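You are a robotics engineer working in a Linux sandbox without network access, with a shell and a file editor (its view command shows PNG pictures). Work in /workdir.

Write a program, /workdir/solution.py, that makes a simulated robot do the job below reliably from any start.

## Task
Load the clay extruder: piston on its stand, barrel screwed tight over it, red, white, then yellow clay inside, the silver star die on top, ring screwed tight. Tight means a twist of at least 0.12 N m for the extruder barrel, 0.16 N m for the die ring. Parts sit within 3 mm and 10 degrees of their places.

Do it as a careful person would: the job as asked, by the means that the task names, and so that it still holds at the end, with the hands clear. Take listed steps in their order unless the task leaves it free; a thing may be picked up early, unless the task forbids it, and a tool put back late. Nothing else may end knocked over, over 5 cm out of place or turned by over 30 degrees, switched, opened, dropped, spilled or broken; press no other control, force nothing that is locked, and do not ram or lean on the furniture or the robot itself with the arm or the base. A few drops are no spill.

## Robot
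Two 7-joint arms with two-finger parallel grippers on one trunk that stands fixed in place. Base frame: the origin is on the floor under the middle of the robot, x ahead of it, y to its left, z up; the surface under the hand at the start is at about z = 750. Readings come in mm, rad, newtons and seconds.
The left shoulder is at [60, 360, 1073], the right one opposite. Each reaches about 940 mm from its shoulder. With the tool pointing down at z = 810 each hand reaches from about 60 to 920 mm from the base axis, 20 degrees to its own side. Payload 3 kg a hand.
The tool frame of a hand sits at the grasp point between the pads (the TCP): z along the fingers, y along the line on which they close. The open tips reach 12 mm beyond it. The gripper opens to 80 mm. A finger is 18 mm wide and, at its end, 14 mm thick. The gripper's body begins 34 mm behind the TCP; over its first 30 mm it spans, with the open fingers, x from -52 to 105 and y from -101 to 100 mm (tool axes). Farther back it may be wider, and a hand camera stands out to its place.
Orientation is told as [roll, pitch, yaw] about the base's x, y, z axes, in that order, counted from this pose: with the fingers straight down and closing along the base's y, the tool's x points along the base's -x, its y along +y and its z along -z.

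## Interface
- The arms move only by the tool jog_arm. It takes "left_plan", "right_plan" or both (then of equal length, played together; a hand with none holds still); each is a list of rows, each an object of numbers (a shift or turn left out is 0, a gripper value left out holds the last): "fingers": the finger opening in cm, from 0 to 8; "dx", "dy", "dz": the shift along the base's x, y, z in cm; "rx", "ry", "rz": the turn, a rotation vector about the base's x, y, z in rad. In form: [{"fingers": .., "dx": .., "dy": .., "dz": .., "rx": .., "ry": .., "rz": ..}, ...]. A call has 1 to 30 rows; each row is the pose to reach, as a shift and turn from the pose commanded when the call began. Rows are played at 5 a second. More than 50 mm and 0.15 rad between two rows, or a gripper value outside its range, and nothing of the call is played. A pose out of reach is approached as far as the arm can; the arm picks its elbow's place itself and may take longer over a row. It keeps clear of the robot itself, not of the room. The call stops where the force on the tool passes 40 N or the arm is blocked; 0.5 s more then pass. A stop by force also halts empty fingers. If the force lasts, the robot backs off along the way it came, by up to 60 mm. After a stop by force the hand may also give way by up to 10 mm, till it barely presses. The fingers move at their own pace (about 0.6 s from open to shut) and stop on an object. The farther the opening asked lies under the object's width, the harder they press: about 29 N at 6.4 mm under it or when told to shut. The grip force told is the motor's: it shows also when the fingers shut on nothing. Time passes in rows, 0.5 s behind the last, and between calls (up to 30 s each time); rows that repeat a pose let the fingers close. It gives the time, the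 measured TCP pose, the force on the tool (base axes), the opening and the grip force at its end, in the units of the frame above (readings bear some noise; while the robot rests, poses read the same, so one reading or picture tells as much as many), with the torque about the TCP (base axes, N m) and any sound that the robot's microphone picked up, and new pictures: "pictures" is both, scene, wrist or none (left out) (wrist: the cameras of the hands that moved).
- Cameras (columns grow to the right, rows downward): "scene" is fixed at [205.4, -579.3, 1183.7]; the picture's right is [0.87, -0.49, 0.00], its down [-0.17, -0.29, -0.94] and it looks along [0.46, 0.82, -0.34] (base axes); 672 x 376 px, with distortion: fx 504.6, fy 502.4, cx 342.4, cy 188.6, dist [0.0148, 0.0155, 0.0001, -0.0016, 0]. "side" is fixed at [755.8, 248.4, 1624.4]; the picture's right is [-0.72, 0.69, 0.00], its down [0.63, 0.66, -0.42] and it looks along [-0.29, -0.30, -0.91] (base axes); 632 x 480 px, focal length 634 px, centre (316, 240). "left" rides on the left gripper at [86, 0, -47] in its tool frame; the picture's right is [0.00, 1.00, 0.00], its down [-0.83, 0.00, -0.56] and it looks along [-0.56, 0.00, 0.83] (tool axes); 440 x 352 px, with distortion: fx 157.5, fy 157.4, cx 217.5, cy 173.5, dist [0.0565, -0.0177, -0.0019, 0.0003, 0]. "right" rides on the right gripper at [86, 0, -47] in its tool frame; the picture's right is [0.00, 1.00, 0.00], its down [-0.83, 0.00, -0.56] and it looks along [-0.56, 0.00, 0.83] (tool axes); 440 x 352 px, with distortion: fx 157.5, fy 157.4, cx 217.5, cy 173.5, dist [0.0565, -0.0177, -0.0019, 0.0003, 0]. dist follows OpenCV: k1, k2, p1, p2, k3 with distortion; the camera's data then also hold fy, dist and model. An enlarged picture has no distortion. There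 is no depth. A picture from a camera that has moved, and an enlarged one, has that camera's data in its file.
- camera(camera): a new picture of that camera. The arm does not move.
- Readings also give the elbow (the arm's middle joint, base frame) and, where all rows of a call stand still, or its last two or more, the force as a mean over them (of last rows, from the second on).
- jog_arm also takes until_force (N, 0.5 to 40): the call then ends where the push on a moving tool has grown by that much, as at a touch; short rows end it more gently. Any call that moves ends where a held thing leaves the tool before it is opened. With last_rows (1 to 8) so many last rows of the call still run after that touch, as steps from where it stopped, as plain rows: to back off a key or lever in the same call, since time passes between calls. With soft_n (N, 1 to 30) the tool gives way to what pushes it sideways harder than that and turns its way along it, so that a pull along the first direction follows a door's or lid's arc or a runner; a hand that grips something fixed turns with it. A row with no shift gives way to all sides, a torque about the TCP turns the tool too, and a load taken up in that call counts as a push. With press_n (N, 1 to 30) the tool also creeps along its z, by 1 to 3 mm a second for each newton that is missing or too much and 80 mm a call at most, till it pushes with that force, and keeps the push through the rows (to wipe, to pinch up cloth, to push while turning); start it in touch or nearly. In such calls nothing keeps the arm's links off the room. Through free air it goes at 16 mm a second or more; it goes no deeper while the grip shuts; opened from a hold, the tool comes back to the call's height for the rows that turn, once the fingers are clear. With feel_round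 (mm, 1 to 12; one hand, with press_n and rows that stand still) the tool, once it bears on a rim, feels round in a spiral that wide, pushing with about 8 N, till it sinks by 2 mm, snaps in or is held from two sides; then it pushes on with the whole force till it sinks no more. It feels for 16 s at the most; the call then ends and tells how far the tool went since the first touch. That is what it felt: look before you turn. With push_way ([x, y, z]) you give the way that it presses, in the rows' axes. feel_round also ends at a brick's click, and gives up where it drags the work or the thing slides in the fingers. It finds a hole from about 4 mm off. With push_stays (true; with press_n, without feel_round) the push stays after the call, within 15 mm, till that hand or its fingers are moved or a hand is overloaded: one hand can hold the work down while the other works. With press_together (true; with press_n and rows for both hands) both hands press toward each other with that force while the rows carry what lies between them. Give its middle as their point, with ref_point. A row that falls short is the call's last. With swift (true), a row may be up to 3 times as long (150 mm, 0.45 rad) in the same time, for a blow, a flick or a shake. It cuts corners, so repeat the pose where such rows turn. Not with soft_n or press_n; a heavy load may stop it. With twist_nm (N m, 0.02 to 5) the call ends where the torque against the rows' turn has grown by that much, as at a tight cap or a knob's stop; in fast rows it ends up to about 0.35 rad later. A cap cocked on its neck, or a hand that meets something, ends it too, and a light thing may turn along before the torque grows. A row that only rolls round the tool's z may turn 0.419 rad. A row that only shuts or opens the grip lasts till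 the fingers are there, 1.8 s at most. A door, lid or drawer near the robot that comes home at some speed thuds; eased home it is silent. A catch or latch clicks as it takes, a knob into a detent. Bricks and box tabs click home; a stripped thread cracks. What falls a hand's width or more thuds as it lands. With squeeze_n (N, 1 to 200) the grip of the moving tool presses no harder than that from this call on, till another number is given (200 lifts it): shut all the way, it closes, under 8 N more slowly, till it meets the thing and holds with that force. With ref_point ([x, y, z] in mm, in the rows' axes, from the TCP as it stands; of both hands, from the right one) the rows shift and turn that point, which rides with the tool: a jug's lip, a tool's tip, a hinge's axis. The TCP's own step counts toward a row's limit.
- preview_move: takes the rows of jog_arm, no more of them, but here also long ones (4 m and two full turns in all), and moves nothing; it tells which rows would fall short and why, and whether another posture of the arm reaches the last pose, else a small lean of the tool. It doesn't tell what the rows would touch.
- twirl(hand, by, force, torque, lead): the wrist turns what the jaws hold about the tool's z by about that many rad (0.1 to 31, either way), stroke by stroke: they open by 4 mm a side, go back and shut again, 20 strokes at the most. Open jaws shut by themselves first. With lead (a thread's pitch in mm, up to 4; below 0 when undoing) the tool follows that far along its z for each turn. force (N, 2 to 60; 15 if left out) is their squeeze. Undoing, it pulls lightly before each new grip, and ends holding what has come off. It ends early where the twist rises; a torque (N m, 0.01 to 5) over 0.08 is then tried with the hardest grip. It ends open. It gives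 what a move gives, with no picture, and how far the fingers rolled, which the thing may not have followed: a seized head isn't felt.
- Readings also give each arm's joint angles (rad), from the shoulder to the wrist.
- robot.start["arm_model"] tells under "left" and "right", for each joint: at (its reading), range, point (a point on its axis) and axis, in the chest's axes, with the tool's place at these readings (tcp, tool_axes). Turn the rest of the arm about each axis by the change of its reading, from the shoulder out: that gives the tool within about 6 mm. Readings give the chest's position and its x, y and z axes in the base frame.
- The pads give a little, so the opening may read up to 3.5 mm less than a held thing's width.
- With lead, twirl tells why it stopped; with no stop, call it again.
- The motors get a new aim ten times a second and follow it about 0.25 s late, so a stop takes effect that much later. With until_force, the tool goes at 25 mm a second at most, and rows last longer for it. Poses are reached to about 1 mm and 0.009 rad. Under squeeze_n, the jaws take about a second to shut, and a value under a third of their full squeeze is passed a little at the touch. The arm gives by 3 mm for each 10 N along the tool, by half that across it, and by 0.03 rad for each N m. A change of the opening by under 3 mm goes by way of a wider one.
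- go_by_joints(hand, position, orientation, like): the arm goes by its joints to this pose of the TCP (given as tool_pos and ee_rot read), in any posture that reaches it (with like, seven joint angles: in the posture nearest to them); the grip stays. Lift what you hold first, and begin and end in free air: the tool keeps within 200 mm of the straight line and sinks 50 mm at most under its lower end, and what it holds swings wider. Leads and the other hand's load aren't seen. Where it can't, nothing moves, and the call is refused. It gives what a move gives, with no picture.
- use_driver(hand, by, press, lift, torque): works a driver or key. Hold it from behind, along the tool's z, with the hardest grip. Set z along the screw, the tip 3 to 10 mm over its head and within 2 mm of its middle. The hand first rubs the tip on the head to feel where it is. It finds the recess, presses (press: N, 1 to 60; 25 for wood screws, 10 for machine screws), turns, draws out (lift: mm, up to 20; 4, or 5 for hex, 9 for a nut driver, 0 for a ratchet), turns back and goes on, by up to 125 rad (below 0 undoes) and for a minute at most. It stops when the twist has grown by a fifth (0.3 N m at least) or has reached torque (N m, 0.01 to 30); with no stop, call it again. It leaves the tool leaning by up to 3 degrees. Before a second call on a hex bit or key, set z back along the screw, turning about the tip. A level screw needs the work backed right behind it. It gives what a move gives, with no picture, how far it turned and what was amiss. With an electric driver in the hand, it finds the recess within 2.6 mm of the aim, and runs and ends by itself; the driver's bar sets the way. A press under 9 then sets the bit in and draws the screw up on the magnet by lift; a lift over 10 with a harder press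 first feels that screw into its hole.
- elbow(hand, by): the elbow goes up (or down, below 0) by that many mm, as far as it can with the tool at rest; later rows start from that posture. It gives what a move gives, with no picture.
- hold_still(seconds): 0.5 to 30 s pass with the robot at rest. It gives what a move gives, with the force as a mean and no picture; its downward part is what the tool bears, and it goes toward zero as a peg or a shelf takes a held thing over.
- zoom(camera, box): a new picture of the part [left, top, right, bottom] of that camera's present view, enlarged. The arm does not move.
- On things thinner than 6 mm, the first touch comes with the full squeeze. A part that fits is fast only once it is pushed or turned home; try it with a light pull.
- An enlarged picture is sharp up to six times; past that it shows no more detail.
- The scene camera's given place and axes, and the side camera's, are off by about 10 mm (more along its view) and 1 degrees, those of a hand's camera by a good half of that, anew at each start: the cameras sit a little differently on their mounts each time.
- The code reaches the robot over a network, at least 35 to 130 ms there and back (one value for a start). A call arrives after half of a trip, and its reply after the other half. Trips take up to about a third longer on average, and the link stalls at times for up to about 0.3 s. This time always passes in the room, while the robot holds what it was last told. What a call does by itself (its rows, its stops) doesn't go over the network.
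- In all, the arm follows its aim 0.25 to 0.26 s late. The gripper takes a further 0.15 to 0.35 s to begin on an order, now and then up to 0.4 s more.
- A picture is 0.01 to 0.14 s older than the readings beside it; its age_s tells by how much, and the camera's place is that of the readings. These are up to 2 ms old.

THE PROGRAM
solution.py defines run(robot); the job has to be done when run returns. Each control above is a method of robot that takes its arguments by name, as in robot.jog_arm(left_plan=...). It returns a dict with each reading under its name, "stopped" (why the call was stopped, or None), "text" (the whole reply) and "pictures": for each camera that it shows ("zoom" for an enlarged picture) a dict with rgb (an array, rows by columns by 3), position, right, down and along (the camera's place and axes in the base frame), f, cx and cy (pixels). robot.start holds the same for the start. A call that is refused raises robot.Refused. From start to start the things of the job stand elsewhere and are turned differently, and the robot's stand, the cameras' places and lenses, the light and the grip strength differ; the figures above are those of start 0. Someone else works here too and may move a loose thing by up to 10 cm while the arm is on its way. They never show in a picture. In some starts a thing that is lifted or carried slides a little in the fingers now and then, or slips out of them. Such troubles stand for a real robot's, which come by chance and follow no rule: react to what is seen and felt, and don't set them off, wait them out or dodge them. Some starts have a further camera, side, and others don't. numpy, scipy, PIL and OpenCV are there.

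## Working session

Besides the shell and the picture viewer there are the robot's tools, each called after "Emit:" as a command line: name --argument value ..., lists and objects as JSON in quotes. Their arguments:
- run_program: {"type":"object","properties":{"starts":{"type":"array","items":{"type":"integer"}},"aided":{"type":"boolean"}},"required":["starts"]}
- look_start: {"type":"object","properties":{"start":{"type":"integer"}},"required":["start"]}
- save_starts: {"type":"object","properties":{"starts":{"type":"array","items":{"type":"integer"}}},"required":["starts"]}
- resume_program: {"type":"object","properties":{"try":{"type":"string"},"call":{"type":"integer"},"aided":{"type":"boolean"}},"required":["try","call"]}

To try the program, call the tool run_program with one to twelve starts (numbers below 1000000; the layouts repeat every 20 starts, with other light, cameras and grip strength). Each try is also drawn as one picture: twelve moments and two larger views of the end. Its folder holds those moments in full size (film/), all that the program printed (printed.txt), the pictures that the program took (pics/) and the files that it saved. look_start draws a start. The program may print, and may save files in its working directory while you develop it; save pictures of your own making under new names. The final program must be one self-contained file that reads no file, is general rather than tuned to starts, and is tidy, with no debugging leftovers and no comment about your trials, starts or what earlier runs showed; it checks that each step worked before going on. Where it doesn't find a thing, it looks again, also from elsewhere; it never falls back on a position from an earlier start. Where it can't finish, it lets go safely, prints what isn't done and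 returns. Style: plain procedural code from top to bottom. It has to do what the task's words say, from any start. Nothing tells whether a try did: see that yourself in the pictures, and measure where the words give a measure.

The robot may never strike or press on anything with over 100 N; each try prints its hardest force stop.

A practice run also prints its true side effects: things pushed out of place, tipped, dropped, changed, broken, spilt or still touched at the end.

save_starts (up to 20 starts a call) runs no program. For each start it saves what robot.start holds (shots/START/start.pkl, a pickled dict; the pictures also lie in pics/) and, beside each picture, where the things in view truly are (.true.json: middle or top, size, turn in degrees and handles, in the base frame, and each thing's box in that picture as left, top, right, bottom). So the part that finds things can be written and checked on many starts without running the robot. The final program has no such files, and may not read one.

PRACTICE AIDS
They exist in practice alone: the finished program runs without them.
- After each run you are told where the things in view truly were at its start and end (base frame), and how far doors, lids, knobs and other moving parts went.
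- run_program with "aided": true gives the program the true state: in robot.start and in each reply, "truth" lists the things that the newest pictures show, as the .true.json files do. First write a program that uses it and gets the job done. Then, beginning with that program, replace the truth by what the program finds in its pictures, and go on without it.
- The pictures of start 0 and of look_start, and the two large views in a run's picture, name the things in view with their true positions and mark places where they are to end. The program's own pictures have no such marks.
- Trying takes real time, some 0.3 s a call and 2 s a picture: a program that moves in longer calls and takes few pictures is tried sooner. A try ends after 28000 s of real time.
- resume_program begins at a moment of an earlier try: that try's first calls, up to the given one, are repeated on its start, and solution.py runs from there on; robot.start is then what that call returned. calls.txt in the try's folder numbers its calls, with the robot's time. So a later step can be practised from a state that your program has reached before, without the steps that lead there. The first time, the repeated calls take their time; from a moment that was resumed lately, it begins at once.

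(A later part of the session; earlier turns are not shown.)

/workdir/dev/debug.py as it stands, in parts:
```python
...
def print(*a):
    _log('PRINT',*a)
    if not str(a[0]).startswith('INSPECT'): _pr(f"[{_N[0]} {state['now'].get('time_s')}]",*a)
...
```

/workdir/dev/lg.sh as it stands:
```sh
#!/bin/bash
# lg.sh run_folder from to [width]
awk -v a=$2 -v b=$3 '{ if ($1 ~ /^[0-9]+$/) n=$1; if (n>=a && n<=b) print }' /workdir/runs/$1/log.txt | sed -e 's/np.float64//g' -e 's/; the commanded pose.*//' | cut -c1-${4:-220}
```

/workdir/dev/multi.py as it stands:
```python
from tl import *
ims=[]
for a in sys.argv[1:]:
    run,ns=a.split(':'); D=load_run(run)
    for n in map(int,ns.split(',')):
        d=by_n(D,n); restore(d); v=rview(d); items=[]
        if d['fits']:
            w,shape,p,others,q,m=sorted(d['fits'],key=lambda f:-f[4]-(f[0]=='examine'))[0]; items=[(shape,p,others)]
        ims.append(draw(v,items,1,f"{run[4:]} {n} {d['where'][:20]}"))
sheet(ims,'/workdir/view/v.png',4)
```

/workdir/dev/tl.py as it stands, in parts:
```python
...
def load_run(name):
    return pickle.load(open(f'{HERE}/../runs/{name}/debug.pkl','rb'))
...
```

Emit:
run_program --starts '[22,24,25,27,28,30,31,32,34,35]' --aided true

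```text
start 22: the program ran to its end; ended at 357 s after 208 calls; force stops 0; side effects: none; picture: runs/027_start22/film.png
truly, at the start (base frame, mm): piston middle [593.0, 148.0, 766.0], turned 100.0 degrees; clay slug middle [676.0, 139.0, 767.0], turned -142.0 degrees; clay slug middle [610.0, 23.0, 767.0], turned -144.0 degrees; clay slug middle [720.0, -151.0, 767.0], turned -82.0 degrees; star die middle [621.0, -83.0, 770.0], turned -16.0 degrees; extruder barrel middle [723.0, 131.0, 798.0], turned -112.0 degrees; die ring middle [609.0, 87.0, 766.0], turned 12.0 degrees; notebook middle [615.0, 385.0, 756.0], turned 7.0 degrees; square die middle [635.0, -148.0, 770.0], turned -90.0 degrees; extruder stand middle [705.0, 20.0, 809.0], turned -90.0 degrees; clay work board middle [670.0, 20.0, 754.0], turned -90.0 degrees; unbaked clay toadstool middle [850.0, 400.0, 782.0], turned -70.0 degrees; baking tile middle [850.0, 400.0, 753.0], turned -87.0 degrees; scale power key middle [781.0, -324.0, 772.0], slid to -0.0 (shut 0.0, open 2.0); microfibre cloth middle [865.0, 218.0, 761.0], its own corners [[789.0, 301.0, 753.0], [785.0, 291.0, 759.0], [773.0, 286.0, 762.0], [795.0, 302.0, 770.0]], 27% lying open
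truly, at the end (base frame, mm): piston middle [700.0, 20.0, 859.0], turned 100.0 degrees; clay slug middle [701.0, 20.0, 874.0], turned -143.0 degrees; clay slug middle [699.0, 20.0, 890.0], turned 130.0 degrees; clay slug middle [700.0, 20.0, 906.0], turned -83.0 degrees; star die middle [700.0, 20.0, 928.0], turned -2.0 degrees; extruder barrel middle [700.0, 20.0, 884.0], turned -113.0 degrees; die ring middle [700.0, 20.0, 922.0], turned -43.0 degrees; notebook middle [615.0, 385.0, 756.0], turned 7.0 degrees; scale tare key middle [778.0, -417.0, 772.0], slid to -0.0 (shut 0.0, open 2.0); scale power key middle [781.0, -324.0, 772.0], slid to -0.0 (shut 0.0, open 2.0); square die middle [635.0, -148.0, 770.0], turned -90.0 degrees; unbaked clay toadstool middle [850.0, 400.0, 782.0], turned -70.0 degrees; digital scale middle [849.0, -373.0, 762.0], turned -92.0 degrees; baking tile middle [850.0, 400.0, 753.0], turned -87.0 degrees; catalyst bottle cap middle [900.0, -545.0, 854.0], turned -105.0 degrees
truly, parts that move: scale power key slides from 0 (shut) to 2 (open) mm: -0 at the start, -0 to -0 on the way, -0 at the end; scale tare key slides from 0 (shut) to 2 (open) mm: -0 at the start, -0 to -0 on the way, -0 at the end; top pedestal drawer slides from 0 (shut) to 455 (open) mm: 0 at the start, 0 to 0 on the way, 0 at the end
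[207 352.5] The extruder is loaded.

start 24: the program ran to its end; ended at 385 s after 217 calls; force stops 0; side effects: none; picture: runs/027_start24/film.png
truly, at the start (base frame, mm): piston middle [595.0, -129.0, 766.0], turned -85.0 degrees; clay slug middle [632.0, -3.0, 767.0], turned 18.0 degrees; clay slug middle [603.0, -45.0, 767.0], turned 32.0 degrees; clay slug middle [621.0, 39.0, 767.0], turned -145.0 degrees; star die middle [729.0, -156.0, 770.0], turned -122.0 degrees; extruder barrel middle [604.0, 103.0, 798.0], turned -85.0 degrees; die ring middle [670.0, 188.0, 766.0], turned -90.0 degrees; square die middle [635.0, -148.0, 770.0], turned -90.0 degrees; scale power key middle [781.0, -324.0, 772.0], slid to -0.0 (shut 0.0, open 2.0); notebook middle [615.0, 385.0, 756.0], turned 7.0 degrees; scale tare key middle [778.0, -418.0, 772.0], slid to -0.0 (shut 0.0, open 2.0); extruder stand middle [705.0, 20.0, 809.0], turned -90.0 degrees; digital scale middle [848.0, -373.0, 762.0], turned -92.0 degrees; clay work board middle [670.0, 20.0, 754.0], turned -90.0 degrees
truly, at the end (base frame, mm): piston middle [701.0, 19.0, 859.0], turned -85.0 degrees; clay slug middle [702.0, 19.0, 874.0], turned -18.0 degrees; clay slug middle [702.0, 20.0, 890.0], turned -2.0 degrees; clay slug middle [701.0, 19.0, 906.0], turned 132.0 degrees; star die middle [702.0, 19.0, 928.0], turned -121.0 degrees; extruder barrel middle [702.0, 19.0, 884.0], turned -107.0 degrees; die ring middle [702.0, 19.0, 922.0], turned -99.0 degrees; notebook middle [615.0, 385.0, 756.0], turned 7.0 degrees; scale tare key middle [778.0, -418.0, 772.0], slid to -0.0 (shut 0.0, open 2.0); scale power key middle [781.0, -324.0, 772.0], slid to -0.0 (shut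 0.0, open 2.0); square die middle [636.0, -148.0, 770.0], turned -90.0 degrees; unbaked clay toadstool middle [850.0, 400.0, 782.0], turned -70.0 degrees; digital scale middle [848.0, -373.0, 762.0], turned -92.0 degrees; baking tile middle [850.0, 400.0, 753.0], turned -87.0 degrees; catalyst bottle cap middle [900.0, -545.0, 854.0], turned -105.0 degrees
truly, parts that move: scale power key slides from 0 (shut) to 2 (open) mm: -0 at the start, -0 to -0 on the way, -0 at the end; scale tare key slides from 0 (shut) to 2 (open) mm: -0 at the start, -0 to -0 on the way, -0 at the end; top pedestal drawer slides from 0 (shut) to 455 (open) mm: 0 at the start, 0 to 0 on the way, 0 at the end
[216 380.0] The extruder is loaded.

start 25: the program ran to its end; ended at 371 s after 210 calls; force stops 0; side effects: none; picture: runs/027_start25/film.png
truly, at the start (base frame, mm): piston middle [733.0, 173.0, 766.0], turned 6.0 degrees; clay slug middle [738.0, -150.0, 767.0], turned -81.0 degrees; clay slug middle [612.0, 34.0, 767.0], turned 57.0 degrees; clay slug middle [613.0, -7.0, 767.0], turned 9.0 degrees; star die middle [700.0, -148.0, 770.0], turned -90.0 degrees; extruder barrel middle [670.0, 132.0, 798.0], turned 77.0 degrees; die ring middle [607.0, 151.0, 766.0], turned 77.0 degrees; notebook middle [615.0, 385.0, 756.0], turned 7.0 degrees; square die middle [635.0, -148.0, 770.0], turned -90.0 degrees; extruder stand middle [705.0, 20.0, 809.0], turned -90.0 degrees; unbaked clay toadstool middle [850.0, 400.0, 782.0], turned -70.0 degrees; clay work board middle [670.0, 20.0, 754.0], turned -90.0 degrees; microfibre cloth middle [865.0, 218.0, 761.0], its own corners [[789.0, 301.0, 753.0], [785.0, 291.0, 759.0], [773.0, 286.0,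 762.0], [795.0, 302.0, 770.0]], 27% lying open; baking tile middle [850.0, 400.0, 753.0], turned -87.0 degrees; scale power key middle [781.0, -324.0, 772.0], slid to -0.0 (shut 0.0, open 2.0)
truly, at the end (base frame, mm): piston middle [699.0, 19.0, 859.0], turned -15.0 degrees; clay slug middle [699.0, 19.0, 874.0], turned -91.0 degrees; clay slug middle [699.0, 19.0, 890.0], turned 57.0 degrees; clay slug middle [699.0, 20.0, 906.0], turned 6.0 degrees; star die middle [699.0, 19.0, 928.0], turned -91.0 degrees; extruder barrel middle [699.0, 19.0, 884.0], turned 77.0 degrees; die ring middle [699.0, 19.0, 922.0], turned 64.0 degrees; notebook middle [615.0, 385.0, 756.0], turned 7.0 degrees; scale tare key middle [778.0, -418.0, 772.0], slid to -0.0 (shut 0.0, open 2.0); scale power key middle [781.0, -324.0, 772.0], slid to -0.0 (shut 0.0, open 2.0); square die middle [635.0, -148.0, 770.0], turned -90.0 degrees; unbaked clay toadstool middle [850.0, 400.0, 782.0], turned -70.0 degrees; digital scale middle [848.0, -373.0, 762.0], turned -92.0 degrees; baking tile middle [850.0, 400.0, 753.0], turned -87.0 degrees
truly, parts that move: scale power key slides from 0 (shut) to 2 (open) mm: -0 at the start, -0 to -0 on the way, -0 at the end; scale tare key slides from 0 (shut) to 2 (open) mm: -0 at the start, -0 to -0 on the way, -0 at the end; top pedestal drawer slides from 0 (shut) to 455 (open) mm: 0 at the start, 0 to 0 on the way, 0 at the end
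[209 366.7] The extruder is loaded.

start 27: the program ran to its end; ended at 361 s after 212 calls; force stops 0; side effects: none; picture: runs/027_start27/film.png
truly, at the start (base frame, mm): piston middle [678.0, 191.0, 766.0], turned -101.0 degrees; clay slug middle [625.0, -22.0, 767.0], turned 25.0 degrees; clay slug middle [742.0, -72.0, 767.0], turned -111.0 degrees; clay slug middle [696.0, -142.0, 767.0], turned 35.0 degrees; star die middle [628.0, 66.0, 770.0], turned 162.0 degrees; extruder barrel middle [660.0, -82.0, 798.0], turned 36.0 degrees; die ring middle [619.0, 188.0, 766.0], turned 25.0 degrees; notebook middle [615.0, 385.0, 756.0], turned 7.0 degrees; square die middle [635.0, -148.0, 770.0], turned -90.0 degrees; extruder stand middle [705.0, 20.0, 809.0], turned -90.0 degrees; clay work board middle [670.0, 20.0, 754.0], turned -90.0 degrees; scale power key middle [781.0, -324.0, 772.0], slid to -0.0 (shut 0.0, open 2.0); unbaked clay toadstool middle [850.0, 400.0, 782.0], turned -70.0 degrees
truly, at the end (base frame, mm): piston middle [699.0, 20.0, 859.0], turned -100.0 degrees; clay slug middle [700.0, 21.0, 874.0], turned 120.0 degrees; clay slug middle [698.0, 20.0, 890.0], turned -126.0 degrees; clay slug middle [699.0, 21.0, 906.0], turned 27.0 degrees; star die middle [699.0, 21.0, 928.0], turned 65.0 degrees; extruder barrel middle [699.0, 20.0, 884.0], turned 46.0 degrees; die ring middle [699.0, 20.0, 922.0], turned 5.0 degrees; notebook middle [615.0, 385.0, 756.0], turned 7.0 degrees; scale tare key middle [778.0, -418.0, 772.0], slid to -0.0 (shut 0.0, open 2.0); scale power key middle [781.0, -324.0, 772.0], slid to -0.0 (shut 0.0, open 2.0); square die middle [635.0, -148.0, 770.0], turned -90.0 degrees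; unbaked clay toadstool middle [850.0, 400.0, 782.0], turned -70.0 degrees; digital scale middle [848.0, -373.0, 762.0], turned -92.0 degrees; baking tile middle [850.0, 400.0, 753.0], turned -87.0 degrees
truly, parts that move: scale power key slides from 0 (shut) to 2 (open) mm: -0 at the start, -0 to -0 on the way, -0 at the end; scale tare key slides from 0 (shut) to 2 (open) mm: -0 at the start, -0 to -0 on the way, -0 at the end; top pedestal drawer slides from 0 (shut) to 455 (open) mm: 0 at the start, 0 to 0 on the way, 0 at the end
[211 355.8] The extruder is loaded.

start 28: the program ran to its end; ended at 415 s after 237 calls; force stops 0; side effects: none; picture: runs/027_start28/film.png
truly, at the start (base frame, mm): piston middle [593.0, 76.0, 766.0], turned -131.0 degrees; clay slug middle [725.0, -135.0, 767.0], turned -90.0 degrees; clay slug middle [624.0, -86.0, 767.0], turned 104.0 degrees; clay slug middle [595.0, -219.0, 767.0], turned -59.0 degrees; star die middle [742.0, -189.0, 770.0], turned 144.0 degrees; extruder barrel middle [729.0, 95.0, 798.0], turned -22.0 degrees; die ring middle [607.0, -19.0, 766.0], turned -155.0 degrees; square die middle [635.0, -198.0, 770.0], turned -90.0 degrees; scale power key middle [781.0, -374.0, 772.0], slid to -0.0 (shut 0.0, open 2.0); scale tare key middle [778.0, -467.0, 772.0], slid to -0.0 (shut 0.0, open 2.0); digital scale middle [849.0, -423.0, 762.0], turned -92.0 degrees; notebook middle [615.0, 335.0, 756.0], turned 7.0 degrees; extruder stand middle [705.0, -30.0, 809.0], turned -90.0 degrees; clay work board middle [670.0, -30.0, 754.0], turned -90.0 degrees
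truly, at the end (base frame, mm): piston middle [700.0, -31.0, 859.0], turned -127.0 degrees; clay slug middle [699.0, -30.0, 874.0], turned -89.0 degrees; clay slug middle [701.0, -30.0, 890.0], turned -152.0 degrees; clay slug middle [700.0, -31.0, 906.0], turned -92.0 degrees; star die middle [700.0, -30.0, 928.0], turned 174.0 degrees; extruder barrel middle [700.0, -31.0, 884.0], turned -22.0 degrees; die ring middle [700.0, -31.0, 922.0], turned -177.0 degrees; notebook middle [615.0, 335.0, 756.0], turned 7.0 degrees; square die middle [635.0, -198.0, 770.0], turned -90.0 degrees; scale power key middle [781.0, -374.0, 772.0], slid to -0.0 (shut 0.0, open 2.0); scale tare key middle [778.0, -467.0, 772.0], slid to -0.0 (shut 0.0, open 2.0); unbaked clay toadstool middle [850.0, 350.0, 782.0], turned -70.0 degrees; digital scale middle [849.0, -423.0, 762.0], turned -92.0 degrees; baking tile middle [850.0, 350.0, 753.0], turned -87.0 degrees
truly, parts that move: scale power key slides from 0 (shut) to 2 (open) mm: -0 at the start, -0 to -0 on the way, -0 at the end; scale tare key slides from 0 (shut) to 2 (open) mm: -0 at the start, -0 to -0 on the way, -0 at the end; top pedestal drawer slides from 0 (shut) to 455 (open) mm: 0 at the start, 0 to 0 on the way, 0 at the end
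[154 252.9] Setback with the star die: the star die is not as it was seen
[236 410.6] The extruder is loaded.

start 30: the program ran to its end; ended at 402 s after 241 calls; force stops 0; side effects: none; picture: runs/027_start30/film.png
truly, at the start (base frame, mm): piston middle [612.0, 28.0, 766.0], turned 115.0 degrees; clay slug middle [600.0, 88.0, 767.0], turned -79.0 degrees; clay slug middle [664.0, -93.0, 767.0], turned -172.0 degrees; clay slug middle [604.0, -16.0, 767.0], turned 17.0 degrees; star die middle [700.0, -148.0, 770.0], turned -90.0 degrees; extruder barrel middle [665.0, 132.0, 798.0], turned 93.0 degrees; die ring middle [609.0, 195.0, 766.0], turned 97.0 degrees; square die middle [635.0, -148.0, 770.0], turned -90.0 degrees; notebook middle [615.0, 385.0, 756.0], turned 7.0 degrees; extruder stand middle [705.0, 20.0, 809.0], turned -90.0 degrees; clay work board middle [670.0, 20.0, 754.0], turned -90.0 degrees
truly, at the end (base frame, mm): piston middle [699.0, 19.0, 859.0], turned 137.0 degrees; clay slug middle [699.0, 19.0, 874.0], turned -80.0 degrees; clay slug middle [699.0, 20.0, 890.0], turned -176.0 degrees; clay slug middle [699.0, 20.0, 906.0], turned -15.0 degrees; star die middle [699.0, 20.0, 928.0], turned -89.0 degrees; extruder barrel middle [699.0, 19.0, 884.0], turned 95.0 degrees; die ring middle [699.0, 19.0, 922.0], turned 80.0 degrees; notebook middle [615.0, 385.0, 756.0], turned 7.0 degrees; scale tare key middle [778.0, -418.0, 772.0], slid to -0.0 (shut 0.0, open 2.0); scale power key middle [781.0, -324.0, 772.0], slid to -0.0 (shut 0.0, open 2.0); square die middle [635.0, -148.0, 770.0], turned -90.0 degrees; unbaked clay toadstool middle [850.0, 400.0, 782.0], turned -70.0 degrees; digital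 scale middle [848.0, -373.0, 762.0], turned -92.0 degrees; baking tile middle [850.0, 400.0, 753.0], turned -87.0 degrees; catalyst bottle cap middle [900.0, -545.0, 854.0], turned -105.0 degrees
truly, parts that move: scale power key slides from 0 (shut) to 2 (open) mm: -0 at the start, -0 to -0 on the way, -0 at the end; scale tare key slides from 0 (shut) to 2 (open) mm: -0 at the start, -0 to -0 on the way, -0 at the end; top pedestal drawer slides from 0 (shut) to 455 (open) mm: 0 at the start, 0 to 0 on the way, 0 at the end
[101 172.3] Setback with the red clay: the red clay is not as it was seen
[240 397.6] The extruder is loaded.

start 31: the program ran to its end; ended at 354 s after 206 calls; force stops 0; side effects: none; picture: runs/027_start31/film.png
truly, at the start (base frame, mm): piston middle [620.0, 75.0, 766.0], turned -90.0 degrees; clay slug middle [598.0, -119.0, 767.0], turned -127.0 degrees; clay slug middle [610.0, -67.0, 767.0], turned -132.0 degrees; clay slug middle [709.0, -211.0, 767.0], turned -45.0 degrees; star die middle [618.0, 6.0, 770.0], turned -166.0 degrees; extruder barrel middle [733.0, 76.0, 798.0], turned 45.0 degrees; die ring middle [625.0, 119.0, 766.0], turned -2.0 degrees; square die middle [635.0, -198.0, 770.0], turned -90.0 degrees; notebook middle [615.0, 335.0, 756.0], turned 7.0 degrees; scale power key middle [781.0, -374.0, 772.0], slid to -0.0 (shut 0.0, open 2.0); extruder stand middle [705.0, -30.0, 809.0], turned -90.0 degrees; clay work board middle [670.0, -30.0, 754.0], turned -90.0 degrees; scale tare key middle [778.0, -468.0, 772.0], slid to -0.0 (shut 0.0, open 2.0); unbaked clay toadstool middle [850.0, 350.0, 782.0], turned -70.0 degrees; digital scale middle [848.0, -423.0, 762.0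], turned -92.0 degrees; baking tile middle [850.0, 350.0, 753.0], turned -87.0 degrees
truly, at the end (base frame, mm): piston middle [701.0, -31.0, 859.0], turned -104.0 degrees; clay slug middle [701.0, -31.0, 874.0], turned -109.0 degrees; clay slug middle [701.0, -30.0, 890.0], turned -162.0 degrees; clay slug middle [701.0, -29.0, 906.0], turned -45.0 degrees; star die middle [702.0, -30.0, 928.0], turned -158.0 degrees; extruder barrel middle [701.0, -30.0, 884.0], turned 45.0 degrees; die ring middle [701.0, -30.0, 922.0], turned -15.0 degrees; notebook middle [615.0, 335.0, 756.0], turned 7.0 degrees; square die middle [636.0, -198.0, 770.0], turned -90.0 degrees; scale power key middle [781.0, -374.0, 772.0], slid to -0.0 (shut 0.0, open 2.0); unbaked clay toadstool middle [850.0, 350.0, 782.0], turned -70.0 degrees; digital scale middle [848.0, -423.0, 762.0], turned -92.0 degrees; baking tile middle [850.0, 350.0, 753.0], turned -87.0 degrees
truly, parts that move: scale power key slides from 0 (shut) to 2 (open) mm: -0 at the start, -0 to -0 on the way, -0 at the end; scale tare key slides from 0 (shut) to 2 (open) mm: -0 at the start, -0 to -0 on the way, -0 at the end; top pedestal drawer slides from 0 (shut) to 455 (open) mm: 0 at the start, 0 to 0 on the way, 0 at the end
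[205 349.1] The extruder is loaded.

start 32: the program ran to its end; ended at 362 s after 212 calls; force stops 0; side effects: none; picture: runs/027_start32/film.png
truly, at the start (base frame, mm): piston middle [629.0, 89.0, 766.0], turned 6.0 degrees; clay slug middle [608.0, -34.0, 767.0], turned -65.0 degrees; clay slug middle [599.0, -103.0, 767.0], turned 167.0 degrees; clay slug middle [622.0, 53.0, 767.0], turned 175.0 degrees; star die middle [738.0, -150.0, 770.0], turned -70.0 degrees; extruder barrel middle [741.0, 83.0, 798.0], turned -170.0 degrees; die ring middle [658.0, -132.0, 766.0], turned 94.0 degrees; notebook middle [615.0, 335.0, 756.0], turned 7.0 degrees; square die middle [635.0, -198.0, 770.0], turned -90.0 degrees; unbaked clay toadstool middle [850.0, 350.0, 782.0], turned -70.0 degrees; microfibre cloth middle [865.0, 168.0, 761.0], its own corners [[789.0, 251.0, 753.0], [785.0, 241.0, 759.0], [773.0, 236.0, 762.0], [795.0, 252.0, 770.0]], 27% lying open; extruder stand middle [705.0, -30.0, 809.0], turned -90.0 degrees; baking tile middle [850.0, 350.0, 753.0], turned -87.0 degrees; clay work board middle [670.0, -30.0, 754.0], turned -90.0 degrees; scale power key middle [781.0, -374.0, 772.0], slid to -0.0 (shut 0.0, open 2.0)
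truly, at the end (base frame, mm): piston middle [700.0, -30.0, 859.0], turned 8.0 degrees; clay slug middle [700.0, -30.0, 874.0], turned -156.0 degrees; clay slug middle [700.0, -30.0, 890.0], turned -157.0 degrees; clay slug middle [700.0, -30.0, 906.0], turned 151.0 degrees; star die middle [699.0, -30.0, 928.0], turned -73.0 degrees; extruder barrel middle [700.0, -30.0, 884.0], turned -172.0 degrees; die ring middle [700.0, -30.0, 922.0], turned 90.0 degrees; notebook middle [615.0, 335.0, 756.0], turned 7.0 degrees; square die middle [635.0, -198.0, 770.0], turned -90.0 degrees; scale power key middle [781.0, -374.0, 772.0], slid to -0.0 (shut 0.0, open 2.0); scale tare key middle [778.0, -468.0, 772.0], slid to -0.0 (shut 0.0, open 2.0); unbaked clay toadstool middle [850.0, 350.0, 782.0], turned -70.0 degrees; digital scale middle [848.0, -423.0, 762.0], turned -92.0 degrees; baking tile middle [850.0, 350.0, 753.0], turned -87.0 degrees
truly, parts that move: scale power key slides from 0 (shut) to 2 (open) mm: -0 at the start, -0 to -0 on the way, -0 at the end; top pedestal drawer slides from 0 (shut) to 455 (open) mm: 0 at the start, 0 to 0 on the way, 0 at the end; dial turns from 0 (shut) to 355 (open) degrees: 0 at the start, 0 to 0 on the way, 0 at the end; scale tare key slides from 0 (shut) to 2 (open) mm: -0 at the start, -0 to -0 on the way, -0 at the end
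[211 357.9] The extruder is loaded.

start 34: the program ran to its end; ended at 427 s after 250 calls; force stops 0; side effects: none; picture: runs/027_start34/film.png
truly, at the start (base frame, mm): piston middle [740.0, 208.0, 766.0], turned -93.0 degrees; clay slug middle [675.0, 136.0, 767.0], turned 4.0 degrees; clay slug middle [741.0, -153.0, 767.0], turned -158.0 degrees; clay slug middle [636.0, -92.0, 767.0], turned -153.0 degrees; star die middle [679.0, -161.0, 770.0], turned 158.0 degrees; extruder barrel middle [600.0, 181.0, 798.0], turned 121.0 degrees; die ring middle [598.0, -27.0, 766.0], turned 99.0 degrees; square die middle [635.0, -148.0, 770.0], turned -90.0 degrees; extruder stand middle [705.0, 20.0, 809.0], turned -90.0 degrees; clay work board middle [670.0, 20.0, 754.0], turned -90.0 degrees; notebook middle [615.0, 385.0, 756.0], turned 7.0 degrees; scale power key middle [781.0, -324.0, 772.0], slid to -0.0 (shut 0.0, open 2.0); scale tare key middle [778.0, -418.0, 772.0], slid to -0.0 (shut 0.0, open 2.0)
truly, at the end (base frame, mm): piston middle [701.0, 20.0, 859.0], turned -94.0 degrees; clay slug middle [701.0, 21.0, 874.0], turned 4.0 degrees; clay slug middle [701.0, 21.0, 890.0], turned 179.0 degrees; clay slug middle [701.0, 21.0, 906.0], turned -146.0 degrees; star die middle [701.0, 21.0, 928.0], turned 156.0 degrees; extruder barrel middle [701.0, 20.0, 884.0], turned 120.0 degrees; die ring middle [701.0, 20.0, 922.0], turned 53.0 degrees; notebook middle [615.0, 385.0, 756.0], turned 7.0 degrees; scale tare key middle [778.0, -418.0, 772.0], slid to -0.0 (shut 0.0, open 2.0); scale power key middle [781.0, -324.0, 772.0], slid to -0.0 (shut 0.0, open 2.0); square die middle [636.0, -148.0, 770.0], turned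 -90.0 degrees; unbaked clay toadstool middle [850.0, 400.0, 782.0], turned -70.0 degrees; digital scale middle [848.0, -373.0, 762.0], turned -92.0 degrees; baking tile middle [850.0, 400.0, 753.0], turned -87.0 degrees; catalyst bottle cap middle [900.0, -545.0, 854.0], turned -105.0 degrees
truly, parts that move: scale power key slides from 0 (shut) to 2 (open) mm: -0 at the start, -0 to -0 on the way, -0 at the end; scale tare key slides from 0 (shut) to 2 (open) mm: -0 at the start, -0 to -0 on the way, -0 at the end; top pedestal drawer slides from 0 (shut) to 455 (open) mm: 0 at the start, 0 to 0 on the way, 0 at the end
[131 228.6] Setback with the white clay: the white clay is not as it was seen
[249 421.9] The extruder is loaded.

start 35: the program ran to its end; ended at 436 s after 236 calls; force stops 0; side effects: none; picture: runs/027_start35/film.png
truly, at the start (base frame, mm): piston middle [630.0, 52.0, 766.0], turned -103.0 degrees; clay slug middle [660.0, 171.0, 767.0], turned -8.0 degrees; clay slug middle [594.0, -12.0, 767.0], turned -28.0 degrees; clay slug middle [749.0, 108.0, 767.0], turned 94.0 degrees; star die middle [720.0, -130.0, 770.0], turned -161.0 degrees; extruder barrel middle [609.0, 155.0, 798.0], turned 122.0 degrees; die ring middle [726.0, 183.0, 766.0], turned 27.0 degrees; square die middle [635.0, -148.0, 770.0], turned -90.0 degrees; notebook middle [615.0, 385.0, 756.0], turned 7.0 degrees; scale power key middle [781.0, -324.0, 772.0], slid to -0.0 (shut 0.0, open 2.0); scale tare key middle [778.0, -418.0, 772.0], slid to -0.0 (shut 0.0, open 2.0); extruder stand middle [705.0, 20.0, 809.0], turned -90.0 degrees
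truly, at the end (base frame, mm): piston middle [701.0, 19.0, 859.0], turned 156.0 degrees; clay slug middle [701.0, 19.0, 874.0], turned -10.0 degrees; clay slug middle [702.0, 20.0, 890.0], turned 1.0 degrees; clay slug middle [702.0, 20.0, 906.0], turned 94.0 degrees; star die middle [701.0, 19.0, 928.0], turned -157.0 degrees; extruder barrel middle [701.0, 19.0, 884.0], turned 123.0 degrees; die ring middle [701.0, 19.0, 922.0], turned 29.0 degrees; notebook middle [615.0, 385.0, 756.0], turned 7.0 degrees; scale tare key middle [778.0, -418.0, 772.0], slid to -0.0 (shut 0.0, open 2.0); scale power key middle [781.0, -324.0, 772.0], slid to -0.0 (shut 0.0, open 2.0); square die middle [636.0, -148.0, 770.0], turned -90.0 degrees; unbaked clay toadstool middle [850.0, 400.0, 782.0], turned -70.0 degrees; digital scale middle [848.0, -373.0, 762.0], turned -92.0 degrees; baking tile middle [850.0, 400.0, 753.0], turned -87.0 degrees; catalyst bottle cap middle [900.0, -545.0, 854.0], turned -105.0 degrees
truly, parts that move: scale power key slides from 0 (shut) to 2 (open) mm: -0 at the start, -0 to -0 on the way, -0 at the end; scale tare key slides from 0 (shut) to 2 (open) mm: -0 at the start, -0 to -0 on the way, -0 at the end; top pedestal drawer slides from 0 (shut) to 455 (open) mm: 0 at the start, 0 to 0 on the way, 0 at the end
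[114 204.6] Setback with the white clay: the white clay is not as it was seen
[235 431.0] The extruder is loaded.
```

```bash
cd /workdir/dev; rm -rf src_v3; cp -r src src_v3; python3 stats.py 027; grep -h "twist_nm': 0.[23]" ../runs/027_*/log.txt | sed -E 's/.*twist_nm.: ([0-9.]+).* M (\[[^]]*\]).*\] (.*)/\1 \2 \3/' | cut -c1-140
```

```text
('calibrate', 'prep') med 0.89 low [(0.68, 's24/027', 24), (0.71, 's28/027', 13)]
('check_hold', 'barrel') med 0.85 low [(0.6, 's32/027', 61), (0.6, 's32/027', 61)]
('check_hold', 'piston') med 0.76 low [(0.64, 's35/027', 41), (0.64, 's35/027', 41)]
('check_hold', 'red clay') med 0.64 low [(0.54, 's22/027', 99), (0.55, 's22/027', 99)]
('check_hold', 'ring') med 0.74 low [(0.65, 's24/027', 190), (0.65, 's34/027', 223)]
('check_hold', 'star die') med 0.56 low [(0.16, 's27/027', 157), (0.32, 's27/027', 157)]
('check_hold', 'white clay') med 0.56 low [(0.45, 's27/027', 120), (0.47, 's28/027', 123)]
('check_hold', 'yellow clay') med 0.65 low [(0.53, 's24/027', 140), (0.55, 's24/027', 140)]
('confirm_seated', 'barrel') med 0.76 low [(0.65, 's22/027', 90), (0.67, 's24/027', 93)]
('confirm_seated', 'piston') med 0.85 low [(0.74, 's24/027', 52), (0.76, 's32/027', 52)]
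('confirm_seated', 'red clay') med 0.73 low [(0.6, 's32/027', 112), (0.62, 's27/027', 111)]
('confirm_seated', 'ring') med 0.73 low [(0.55, 's24/027', 215), (0.62, 's32/027', 210)]
('confirm_seated', 'star die') med 0.65 low [(0.58, 's25/027', 164), (0.61, 's24/027', 174)]
('confirm_seated', 'white clay') med 0.77 low [(0.68, 's25/027', 126), (0.71, 's28/027', 131)]
('confirm_seated', 'yellow clay') med 0.76 low [(0.63, 's27/027', 147), (0.65, 's28/027', 149)]
('confirm_stand', 'prep') med 0.86 low [(0.82, 's25/027', 3), (0.84, 's30/027', 3)]
('confirm_stand', 'red clay') med 0.91 low [(0.91, 's30/027', 106)]
('confirm_stand', 'star die') med 0.77 low [(0.77, 's28/027', 159)]
('confirm_stand', 'white clay') med 0.93 low [(0.92, 's34/027', 137), (0.93, 's35/027', 120)]
('examine', 'barrel') med 0.68 low [(0.68, 's34/027', 67)]
('examine', 'red clay') med 0.97 low [(0.0, 's30/027', 104), (0.97, 's30/027', 120)]
('examine', 'star die') med 0.91 low [(0.07, 's28/027', 157), (0.91, 's28/027', 174)]
('examine', 'white clay') med 0.82 low [(0.0, 's35/027', 118), (0.07, 's34/027', 135)]
('height_over_seat', 'barrel') med 0.8 low [(0.72, 's27/027', 94), (0.73, 's22/027', 90)]
('height_over_seat', 'piston') med 0.89 low [(0.78, 's24/027', 52), (0.84, 's22/027', 51)]
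('height_over_seat', 'red clay') med 1.0 low [(0.9, 's30/027', 104), (0.93, 's30/027', 140)]
('height_over_seat', 'ring') med 0.78 low [(0.66, 's24/027', 215), (0.72, 's32/027', 210)]
('height_over_seat', 'star die') med 0.72 low [(0.34, 's28/027', 157), (0.63, 's32/027', 169)]
('height_over_seat', 'white clay') med 1.0 low [(0.85, 's34/027', 135), (0.87, 's34/027', 170)]
('height_over_seat', 'yellow clay') med 0.99 low [(0.66, 's35/027', 168), (0.7, 's25/027', 144)]
('locate_stand', 'barrel') med 0.86 low [(0.8, 's24/027', 63), (0.82, 's27/027', 61)]
('locate_stand', 'piston') med 0.83 low [(0.81, 's32/027', 42), (0.82, 's27/027', 41)]
('locate_stand', 'red clay') med 0.85 low [(0.74, 's28/027', 104), (0.76, 's25/027', 101)]
('locate_stand', 'ring') med 0.73 low [(0.66, 's30/027', 206), (0.7, 's34/027', 218)]
('locate_stand', 'star die') med 0.77 low [(0.71, 's28/027', 183), (0.72, 's27/027', 157)]
('locate_stand', 'white clay') med 0.79 low [(0.7, 's32/027', 121), (0.73, 's28/027', 123)]
('locate_stand', 'yellow clay') med 0.82 low [(0.73, 's28/027', 140), (0.75, 's22/027', 134)]
('measure_closely', 'barrel') med 0.52 low [(0.25, 's24/027', 58), (0.25, 's30/027', 58)]
('measure_closely', 'piston') med 0.61 low [(0.49, 's25/027', 37), (0.54, 's24/027', 37)]
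('measure_closely', 'red clay') med 0.81 low [(0.1, 's30/027', 100), (0.73, 's24/027', 98)]
('measure_closely', 'ring') med 0.84 low [(0.42, 's34/027', 213), (0.44, 's22/027', 168)]
('measure_closely', 'star die') med 0.33 low [(0.09, 's28/027', 153), (0.12, 's28/027', 153)]
('measure_closely', 'white clay') med 0.82 low [(0.08, 's35/027', 113), (0.78, 's34/027', 130)]
('measure_closely', 'yellow clay') med 0.83 low [(0.8, 's25/027', 131), (0.81, 's24/027', 135)]
('pick', 'barrel') med 0.86 low [(0.68, 's32/027', 59), (0.75, 's24/027', 61)]
('pick', 'piston') med 0.8 low [(0.71, 's35/027', 39), (0.78, 's34/027', 39)]
('pick', 'red clay') med 0.63 low [(0.57, 's22/027', 97), (0.58, 's28/027', 102)]
('pick', 'ring') med 0.78 low [(0.73, 's28/027', 201), (0.76, 's22/027', 171)]
('pick', 'star die') med 0.59 low [(0.54, 's28/027', 181), (0.56, 's32/027', 157)]
('pick', 'white clay') med 0.67 low [(0.58, 's28/027', 121), (0.62, 's34/027', 157)]
('pick', 'yellow clay') med 0.7 low [(0.55, 's24/027', 138), (0.61, 's28/027', 138)]
('study', 'barrel') med 0.38 low [(0.38, 's34/027', 67)]
piston [0.2, -0.1, 0.1, 0.0, 0.3, 0.2, -0.1, -0.1, 0.0, -0.3]
barrel [0.4, 0.3, 0.3, 0.2, 0.1, 0.1, -0.1, 0.3, -0.1, -0.3]
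red clay [0.0, 0.0, 0.0, 0.0, 0.0, None, 0.0, 0.0, 0.0, 0.0, 0.0]
white clay [0.0, 0.0, 0.0, 0.0, 0.0, 0.0, 0.0, 0.0, None, 0.0, None, 0.0]
yellow clay [0.0, 0.0, 0.0, 0.0, 0.0, 0.0, 0.0, 0.0, 0.0, 0.0]
star die [0.2, 0.5, 1.1, 0.1, None, 0.2, 0.9, 0.3, 0.1, -0.1, 0.2]
ring [0.3, 0.5, 0.3, 0.1, 0.6, 0.5, 0.3, 0.6, 0.3, 0.8]
travel [(1.7, '027_start31', 172), (2.2, '027_start32', 42)]
calibrate [(1.5, '027_start24', 7), (1.7, '027_start27', 22)]
approach [(1.8, '027_start35', 55), (1.9, '027_start22', 35)]
pick [(1.4, '027_start30', 126), (1.7, '027_start35', 97)]
centre_over_stand [(1.7, '027_start27', 65), (2.1, '027_start24', 66)]
insert [(3.8, '027_start27', 68), (4.5, '027_start24', 67)]
insert press [(5.6, '027_start32', 69), (6.9, '027_start30', 71)]
let_go [(0.9, '027_start24', 208), (1.1, '027_start32', 203)]
screw [(2.5, '027_start32', 85), (2.6, '027_start35', 225)]
turn_until press [(12.9, '027_start27', 82), (13.9, '027_start24', 73)]
('barrel', 'insert', 'the force on the tool changed by as much') 8
('barrel', 'turn_until', 'the torque grew by the amount asked; the') 20
('piston', 'insert', 'the force on the tool changed by as much') 1
('ring', 'insert', 'the force on the tool changed by as much') 5
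('ring', 'turn_until', 'the torque grew by the amount asked; the') 20
('star die', 'insert', 'the force on the tool changed by as much') 1
[]
0.26 [0.05, -0.05, -0.05] stopped in row 10 (left hand): the torque grew by the amount asked; the commanded pose is now the measured one
0.30000000000000004 [0.03, -0.01, -0.09] stopped in row 8 (left hand): the torque grew by the amount asked; the commanded pose is now the me
0.26 [0.06, 0.07, -0.08] stopped in row 11 (left hand): the torque grew by the amount asked; the commanded pose is now the measured one
0.30000000000000004 [-0.03, -0.04, -0.12] stopped in row 16 (left hand): the torque grew by the amount asked; the commanded pose is now the 
0.26 [-0.01, 0.0, -0.22] stopped in row 10 (left hand): the torque grew by the amount asked; the commanded pose is now the measured one
0.30000000000000004 [0.04, -0.05, -0.1] stopped in row 10 (left hand): the torque grew by the amount asked; the commanded pose is now the me
0.26 [0.01, -0.14, -0.1] stopped in row 9 (right hand): the torque grew by the amount asked; the commanded pose is now the measured one
0.30000000000000004 [0.01, -0.05, -0.07] stopped in row 9 (left hand): the torque grew by the amount asked; the commanded pose is now the me
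0.26 [-0.02, -0.05, -0.12] stopped in row 9 (left hand): the torque grew by the amount asked; the commanded pose is now the measured one
0.30000000000000004 [0.04, 0.08, -0.08] stopped in row 9 (right hand): the torque grew by the amount asked; the commanded pose is now the me
0.26 [0.01, 0.0, 0.02] stopped in row 10 (left hand): the torque grew by the amount asked; the commanded pose is now the measured one
0.30000000000000004 [0.02, -0.02, -0.08] stopped in row 8 (left hand): the torque grew by the amount asked; the commanded pose is now the me
0.26 [-0.05, -0.06, -0.15] stopped in row 10 (left hand): the torque grew by the amount asked; the commanded pose is now the measured one
0.30000000000000004 [0.04, 0.09, 0.07] stopped in row 7 (left hand): the torque grew by the amount asked; the commanded pose is now the meas
0.26 [0.08, 0.06, 0.05] stopped in row 9 (left hand): the torque grew by the amount asked; the commanded pose is now the measured one
0.30000000000000004 [-0.03, 0.03, -0.12] stopped in row 10 (right hand): the torque grew by the amount asked; the commanded pose is now the 
0.26 [-0.04, -0.02, -0.13] stopped in row 9 (left hand): the torque grew by the amount asked; the commanded pose is now the measured one
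0.30000000000000004 [-0.04, -0.05, -0.08] stopped in row 8 (right hand): the torque grew by the amount asked; the commanded pose is now the 
0.26 [-0.02, -0.06, -0.13] stopped in row 9 (left hand): the torque grew by the amount asked; the commanded pose is now the measured one
0.30000000000000004 [0.02, 0.0, -0.11] stopped in row 6 (left hand): the torque grew by the amount asked; the commanded pose is now the meas
```

View /workdir/runs/027_start34/film.png

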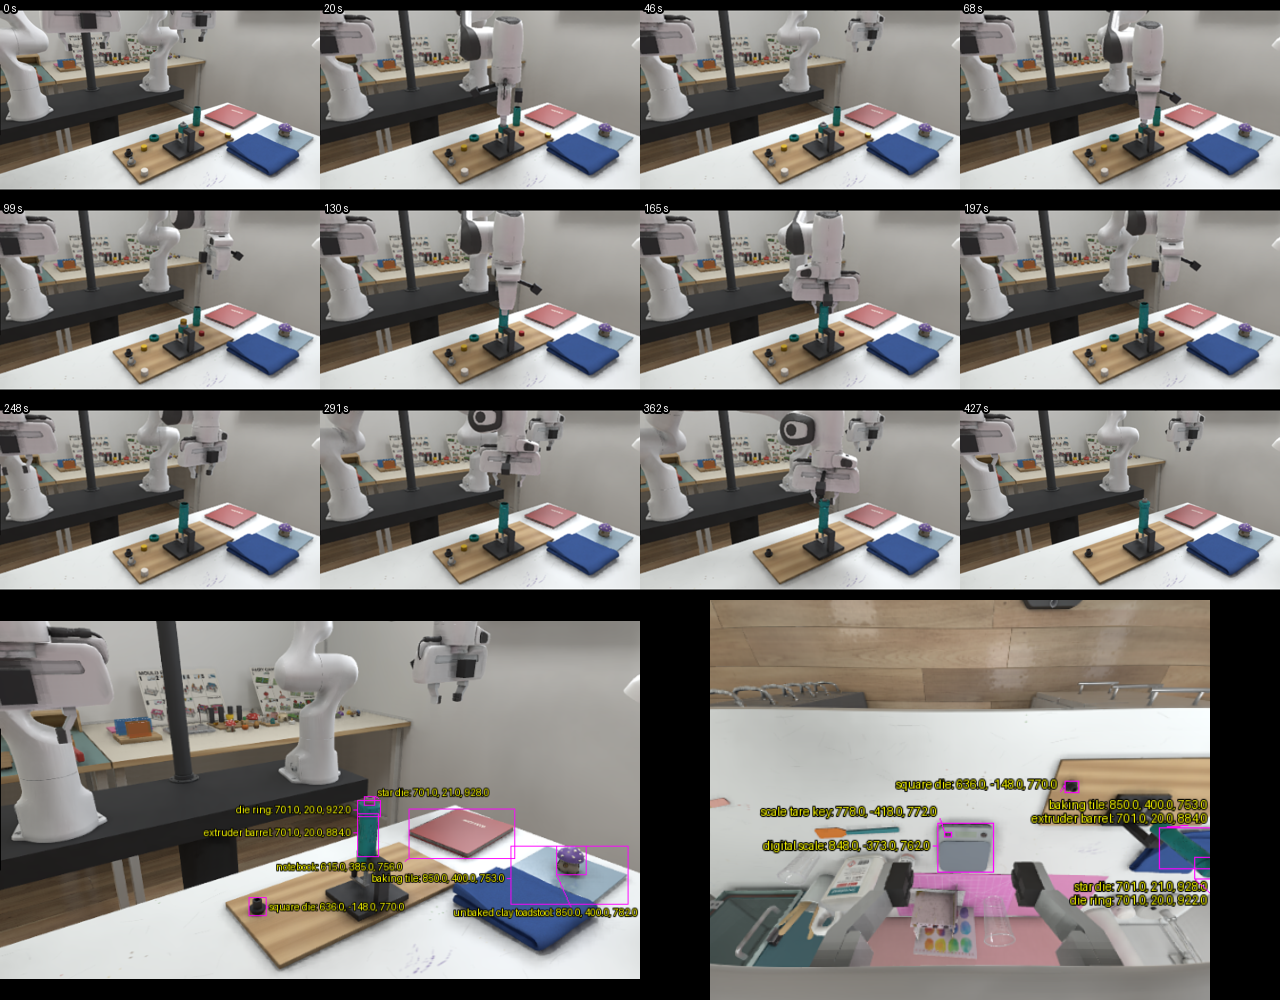

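```bash
cd /workdir/dev; cat resume.py; echo; grep -m3 identify ../runs/027_start34/log.txt | cut -c1-520; ./lg.sh 027_start34 128 131 200; ./lg.sh 027_start27 153 165 200; python3 multi.py 027_start34:28,29,130 027_start27:155,157 027_start28:157
```

```text
def restore_from(run_name, n):
    """Development: take world and mounts from the newest view at or before call n."""
    D=_pk.load(open(f'/workdir/runs/{run_name}/debug.pkl','rb'))
    d=[d for d in D['views'] if d['n']<=n][-1]; s=next(iter(D['snap'].values()))
    state.update(s['state']); world.update(d['world']); mounts.update(d['mounts']); _N[0]=n
    return D
def resume(robot, run_name, n):
    state.update(robot=robot, now=dict(robot.start))
    D=restore_from(run_name,n)
    for hand in SIDES: aim_as_measured(hand)
    return D

     identify {'piston': ([740.5, 207.1, 760.2], 1.0), 'red clay': ([676.0, 135.7, 760.2], 1.0), 'white clay': ([741.9, -153.5, 760.2], 1.0), 'yellow clay': ([636.7, -91.9, 760.2], 1.0), 'star die': ([680.2, -161.4, 760.2], 1.0), 'ring': ([598.9, -27.1, 760.2], 1.0), 'square die': ([635.8, -148.4, 760.2], 1.0)}
     identify {'red clay': ([676.0, 136.1, 760.2], 1.0), 'white clay': ([742.0, -153.0, 760.2], 1.0), 'yellow clay': ([637.1, -91.0, 760.2], 1.0), 'star die': ([680.3, -161.0, 760.2], 1.0), 'ring': ([599.2, -26.4, 760.2], 1.0), 'square die': ([635.9, -148.1, 760.2], 1.0)}
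     identify {'red clay': ([676.0, 136.1, 760.2], 1.0), 'white clay': ([742.0, -153.0, 760.2], 1.0), 'yellow clay': ([637.1, -91.0, 760.2], 1.0), 'star die': ([680.3, -161.0, 760.2], 1.0), 'ring': ([599.2, -26.4, 760.2], 1.0), 'square die': ([635.9, -148.1, 760.2], 1.0)}
128 226.4 travel<approach<pick R 19 3.1  pos [742.3, -152.0, 962.5] rot [-0.002, -0.003, 2.271] F [0.35, 0.27, -0.3] M [0.0, 0.02, 0.02] w 31.2 0.1 j [0.4, 0.6, -0.2, 1.5, 0.1, 1.1, -2.0] 
     fit [129] recognise<check_neighbours<approach at [ 678.75 -160.86  760.16] d [-1.52  0.18  0.  ] tilt [ 0. -0.] q 0.89
     fit [129] recognise<check_neighbours<approach at [ 635.33 -148.29  760.16] d [-0.57 -0.21  0.  ] tilt [-0. -0.] q 0.72
130 228.6 approach<pick R 7   pos [742.0, -153.0, 805.0] rot [-0.002, 0.002, 2.269] F [0.2, -0.3, 0.7] M [-0.02, 0.02, 0.03] w 31.2 0.1 j [0.4, 0.9, -0.2, 1.5, 0.2, 0.8, -2.1] 
     fit [131] recognise<measure_closely<pick at [ 741.01 -153.43  760.09] d [-0.97 -0.41 -0.07] tilt [ 0. -0.] q 0.78
PRINT Setback with the white clay: the white clay is not as it was seen
154 249.0 pick L 8  {'until_force': 6} pos [627.9, 66.6, 781.8] rot [-0.002, -0.002, -0.576] F [0.1, -0.2, -1.1] M [-0.03, 0.04, -0.01] w 24.3 0.0 j [0.5, 0.7, -0.1, 1.8, 0.1, 0.6, -0.1] 
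155 250.3 pick L 2 0.0 {'squeeze_n': 200} pos [627.9, 66.6, 781.6] rot [-0.002, -0.002, -0.576] F [0.17, -0.14, 0.03] M [0.01, 0.0, 0.0] w 13.8 42.8 j [0.5, 0.7, -0.1, 1.8, 0.1, 0.6, -0.1] 
     fit [156] pick at [628.5   66.37 760.02] d [0.02 0.14 0.  ] tilt [0. 0.] q 0.59
157 255.2 travel<insert L 21   pos [699.2, 21.5, 965.0] rot [0.0, -0.003, -2.243] F [-0.4, 0.1, -1.3] M [0.02, -0.01, 0.0] w 13.4 43.5 j [0.4, 0.7, 0.2, 1.4, -0.1, 1.1, -1.7] 
     fit [158] check_hold<insert at [698.85  20.94 943.42] d [-0.08  0.06 -0.  ] tilt [-0.05  0.12] q 0.16
     fit [158] check_hold<insert at [699.07  20.77 937.44] d [ 0.14 -0.11 -5.98] tilt [-0.05  0.12] q 0.32
     fit [159] locate_stand<insert at [699.18  20.3  845.02] d [ 0.22 -0.4  -0.  ] tilt [ 0. -0.] q 0.72
160 256.7 centre_over_stand<insert L 3   pos [699.0, 20.1, 953.8] rot [0.0, -0.003, -2.243] F [-0.1, 0.1, 0.1] M [-0.03, 0.03, 0.0] w 13.4 42.8 j [0.4, 0.7, 0.2, 1.4, -0.1, 1.1, -1.7] 
161 257.7 centre_over_stand<insert L 2   pos [699.0, 20.2, 956.0] rot [0.0, -0.003, -2.243] F [-0.4, 0.3, -0.8] M [0.03, 0.01, -0.03] w 13.4 42.9 j [0.4, 0.7, 0.2, 1.4, -0.1, 1.1, -1.7] 
162 258.7 centre_over_stand<insert L 2   pos [699.5, 21.5, 953.5] rot [0.0, -0.003, -2.243] F [-0.2, -0.6, -1.0] M [0.0, -0.01, -0.02] w 13.4 43.5 j [0.4, 0.7, 0.2, 1.4, -0.1, 1.1, -1.7] 
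163 261.1 insert L 9  {'until_force': 4} pos [698.7, 21.8, 948.2] rot [0.0, -0.003, -2.243] F [-0.8, -0.1, 1.4] M [0.0, 0.0, 0.03] w 13.4 43.6 j [0.4, 0.7, 0.2, 1.4, -0.1, 1.1, -1.7] stopped in row 9 
164 263.3 insert L 8  {'press_n': 5} pos [698.9, 21.7, 948.1] rot [0.0, -0.003, -2.243] F [-0.98, 0.17, 4.28] M [0.07, 0.07, -0.01] w 13.4 43.6 j [0.4, 0.7, 0.2, 1.4, -0.1, 1.1, -1.7] 
     fit [165] check_hold<insert at [698.89  20.87 920.54] d [ 0.12 -0.1  -0.  ] tilt [-0.05  0.12] q 0.36
     fit [165] check_hold<insert at [698.8   20.96 918.59] d [ 0.03 -0.01 -1.95] tilt [-0.05  0.12] q 0.56Traceback (most recent call last):
  File "/workdir/dev/multi.py", line 6, in <module>
    d=by_n(D,n); restore(d); v=rview(d); items=[]
  File "/workdir/dev/tl.py", line 31, in by_n
    def by_n(D,n): return [d for d in D['views'] if d['n']==n][0]
                          ~~~~~~~~~~~~~~~~~~~~~~~~~~~~~~~~~~~~^^^
IndexError: list index out of range
```

```bash
cd /workdir/dev; python3 - <<'E'
from tl import *
D=load_run('027_start34'); print([(d['n'],d['where'][:14]) for d in D['views'] if 24<d['n']<36])
E
python3 multi.py 027_start34:27,28,31,131 027_start27:156,158,165 027_start28:157
```

```text
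[(25, 'look<calibrate'), (27, 'look<survey<pr'), (28, 'look<survey<pr'), (31, 'look<survey<pr'), (32, 'look<survey<pr'), (34, 'look<check_nei')]Traceback (most recent call last):
  File "/workdir/dev/multi.py", line 6, in <module>
    d=by_n(D,n); restore(d); v=rview(d); items=[]
  File "/workdir/dev/tl.py", line 31, in by_n
    def by_n(D,n): return [d for d in D['views'] if d['n']==n][0]
                          ~~~~~~~~~~~~~~~~~~~~~~~~~~~~~~~~~~~~^^^
IndexError: list index out of range
```

View /workdir/view/v.png

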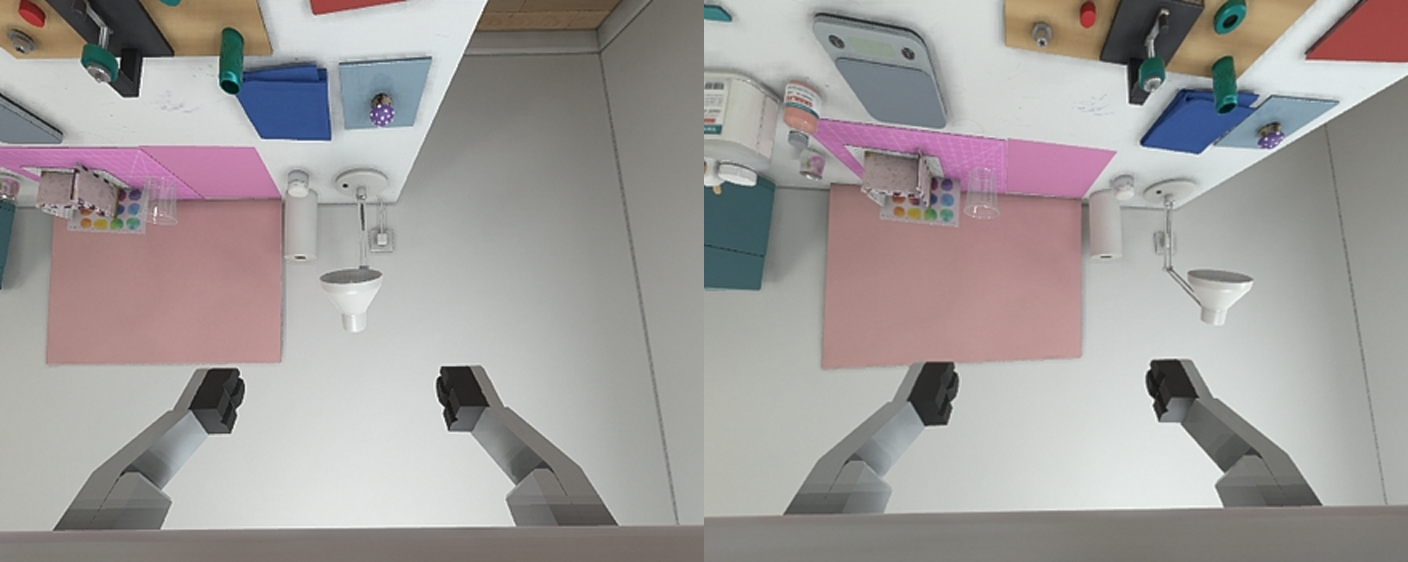

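```bash
cd /workdir/dev; python3 multi.py 027_start34:27,28,31,131 027_start27:156,158,165 027_start28:158
```

```text
(no output)
```

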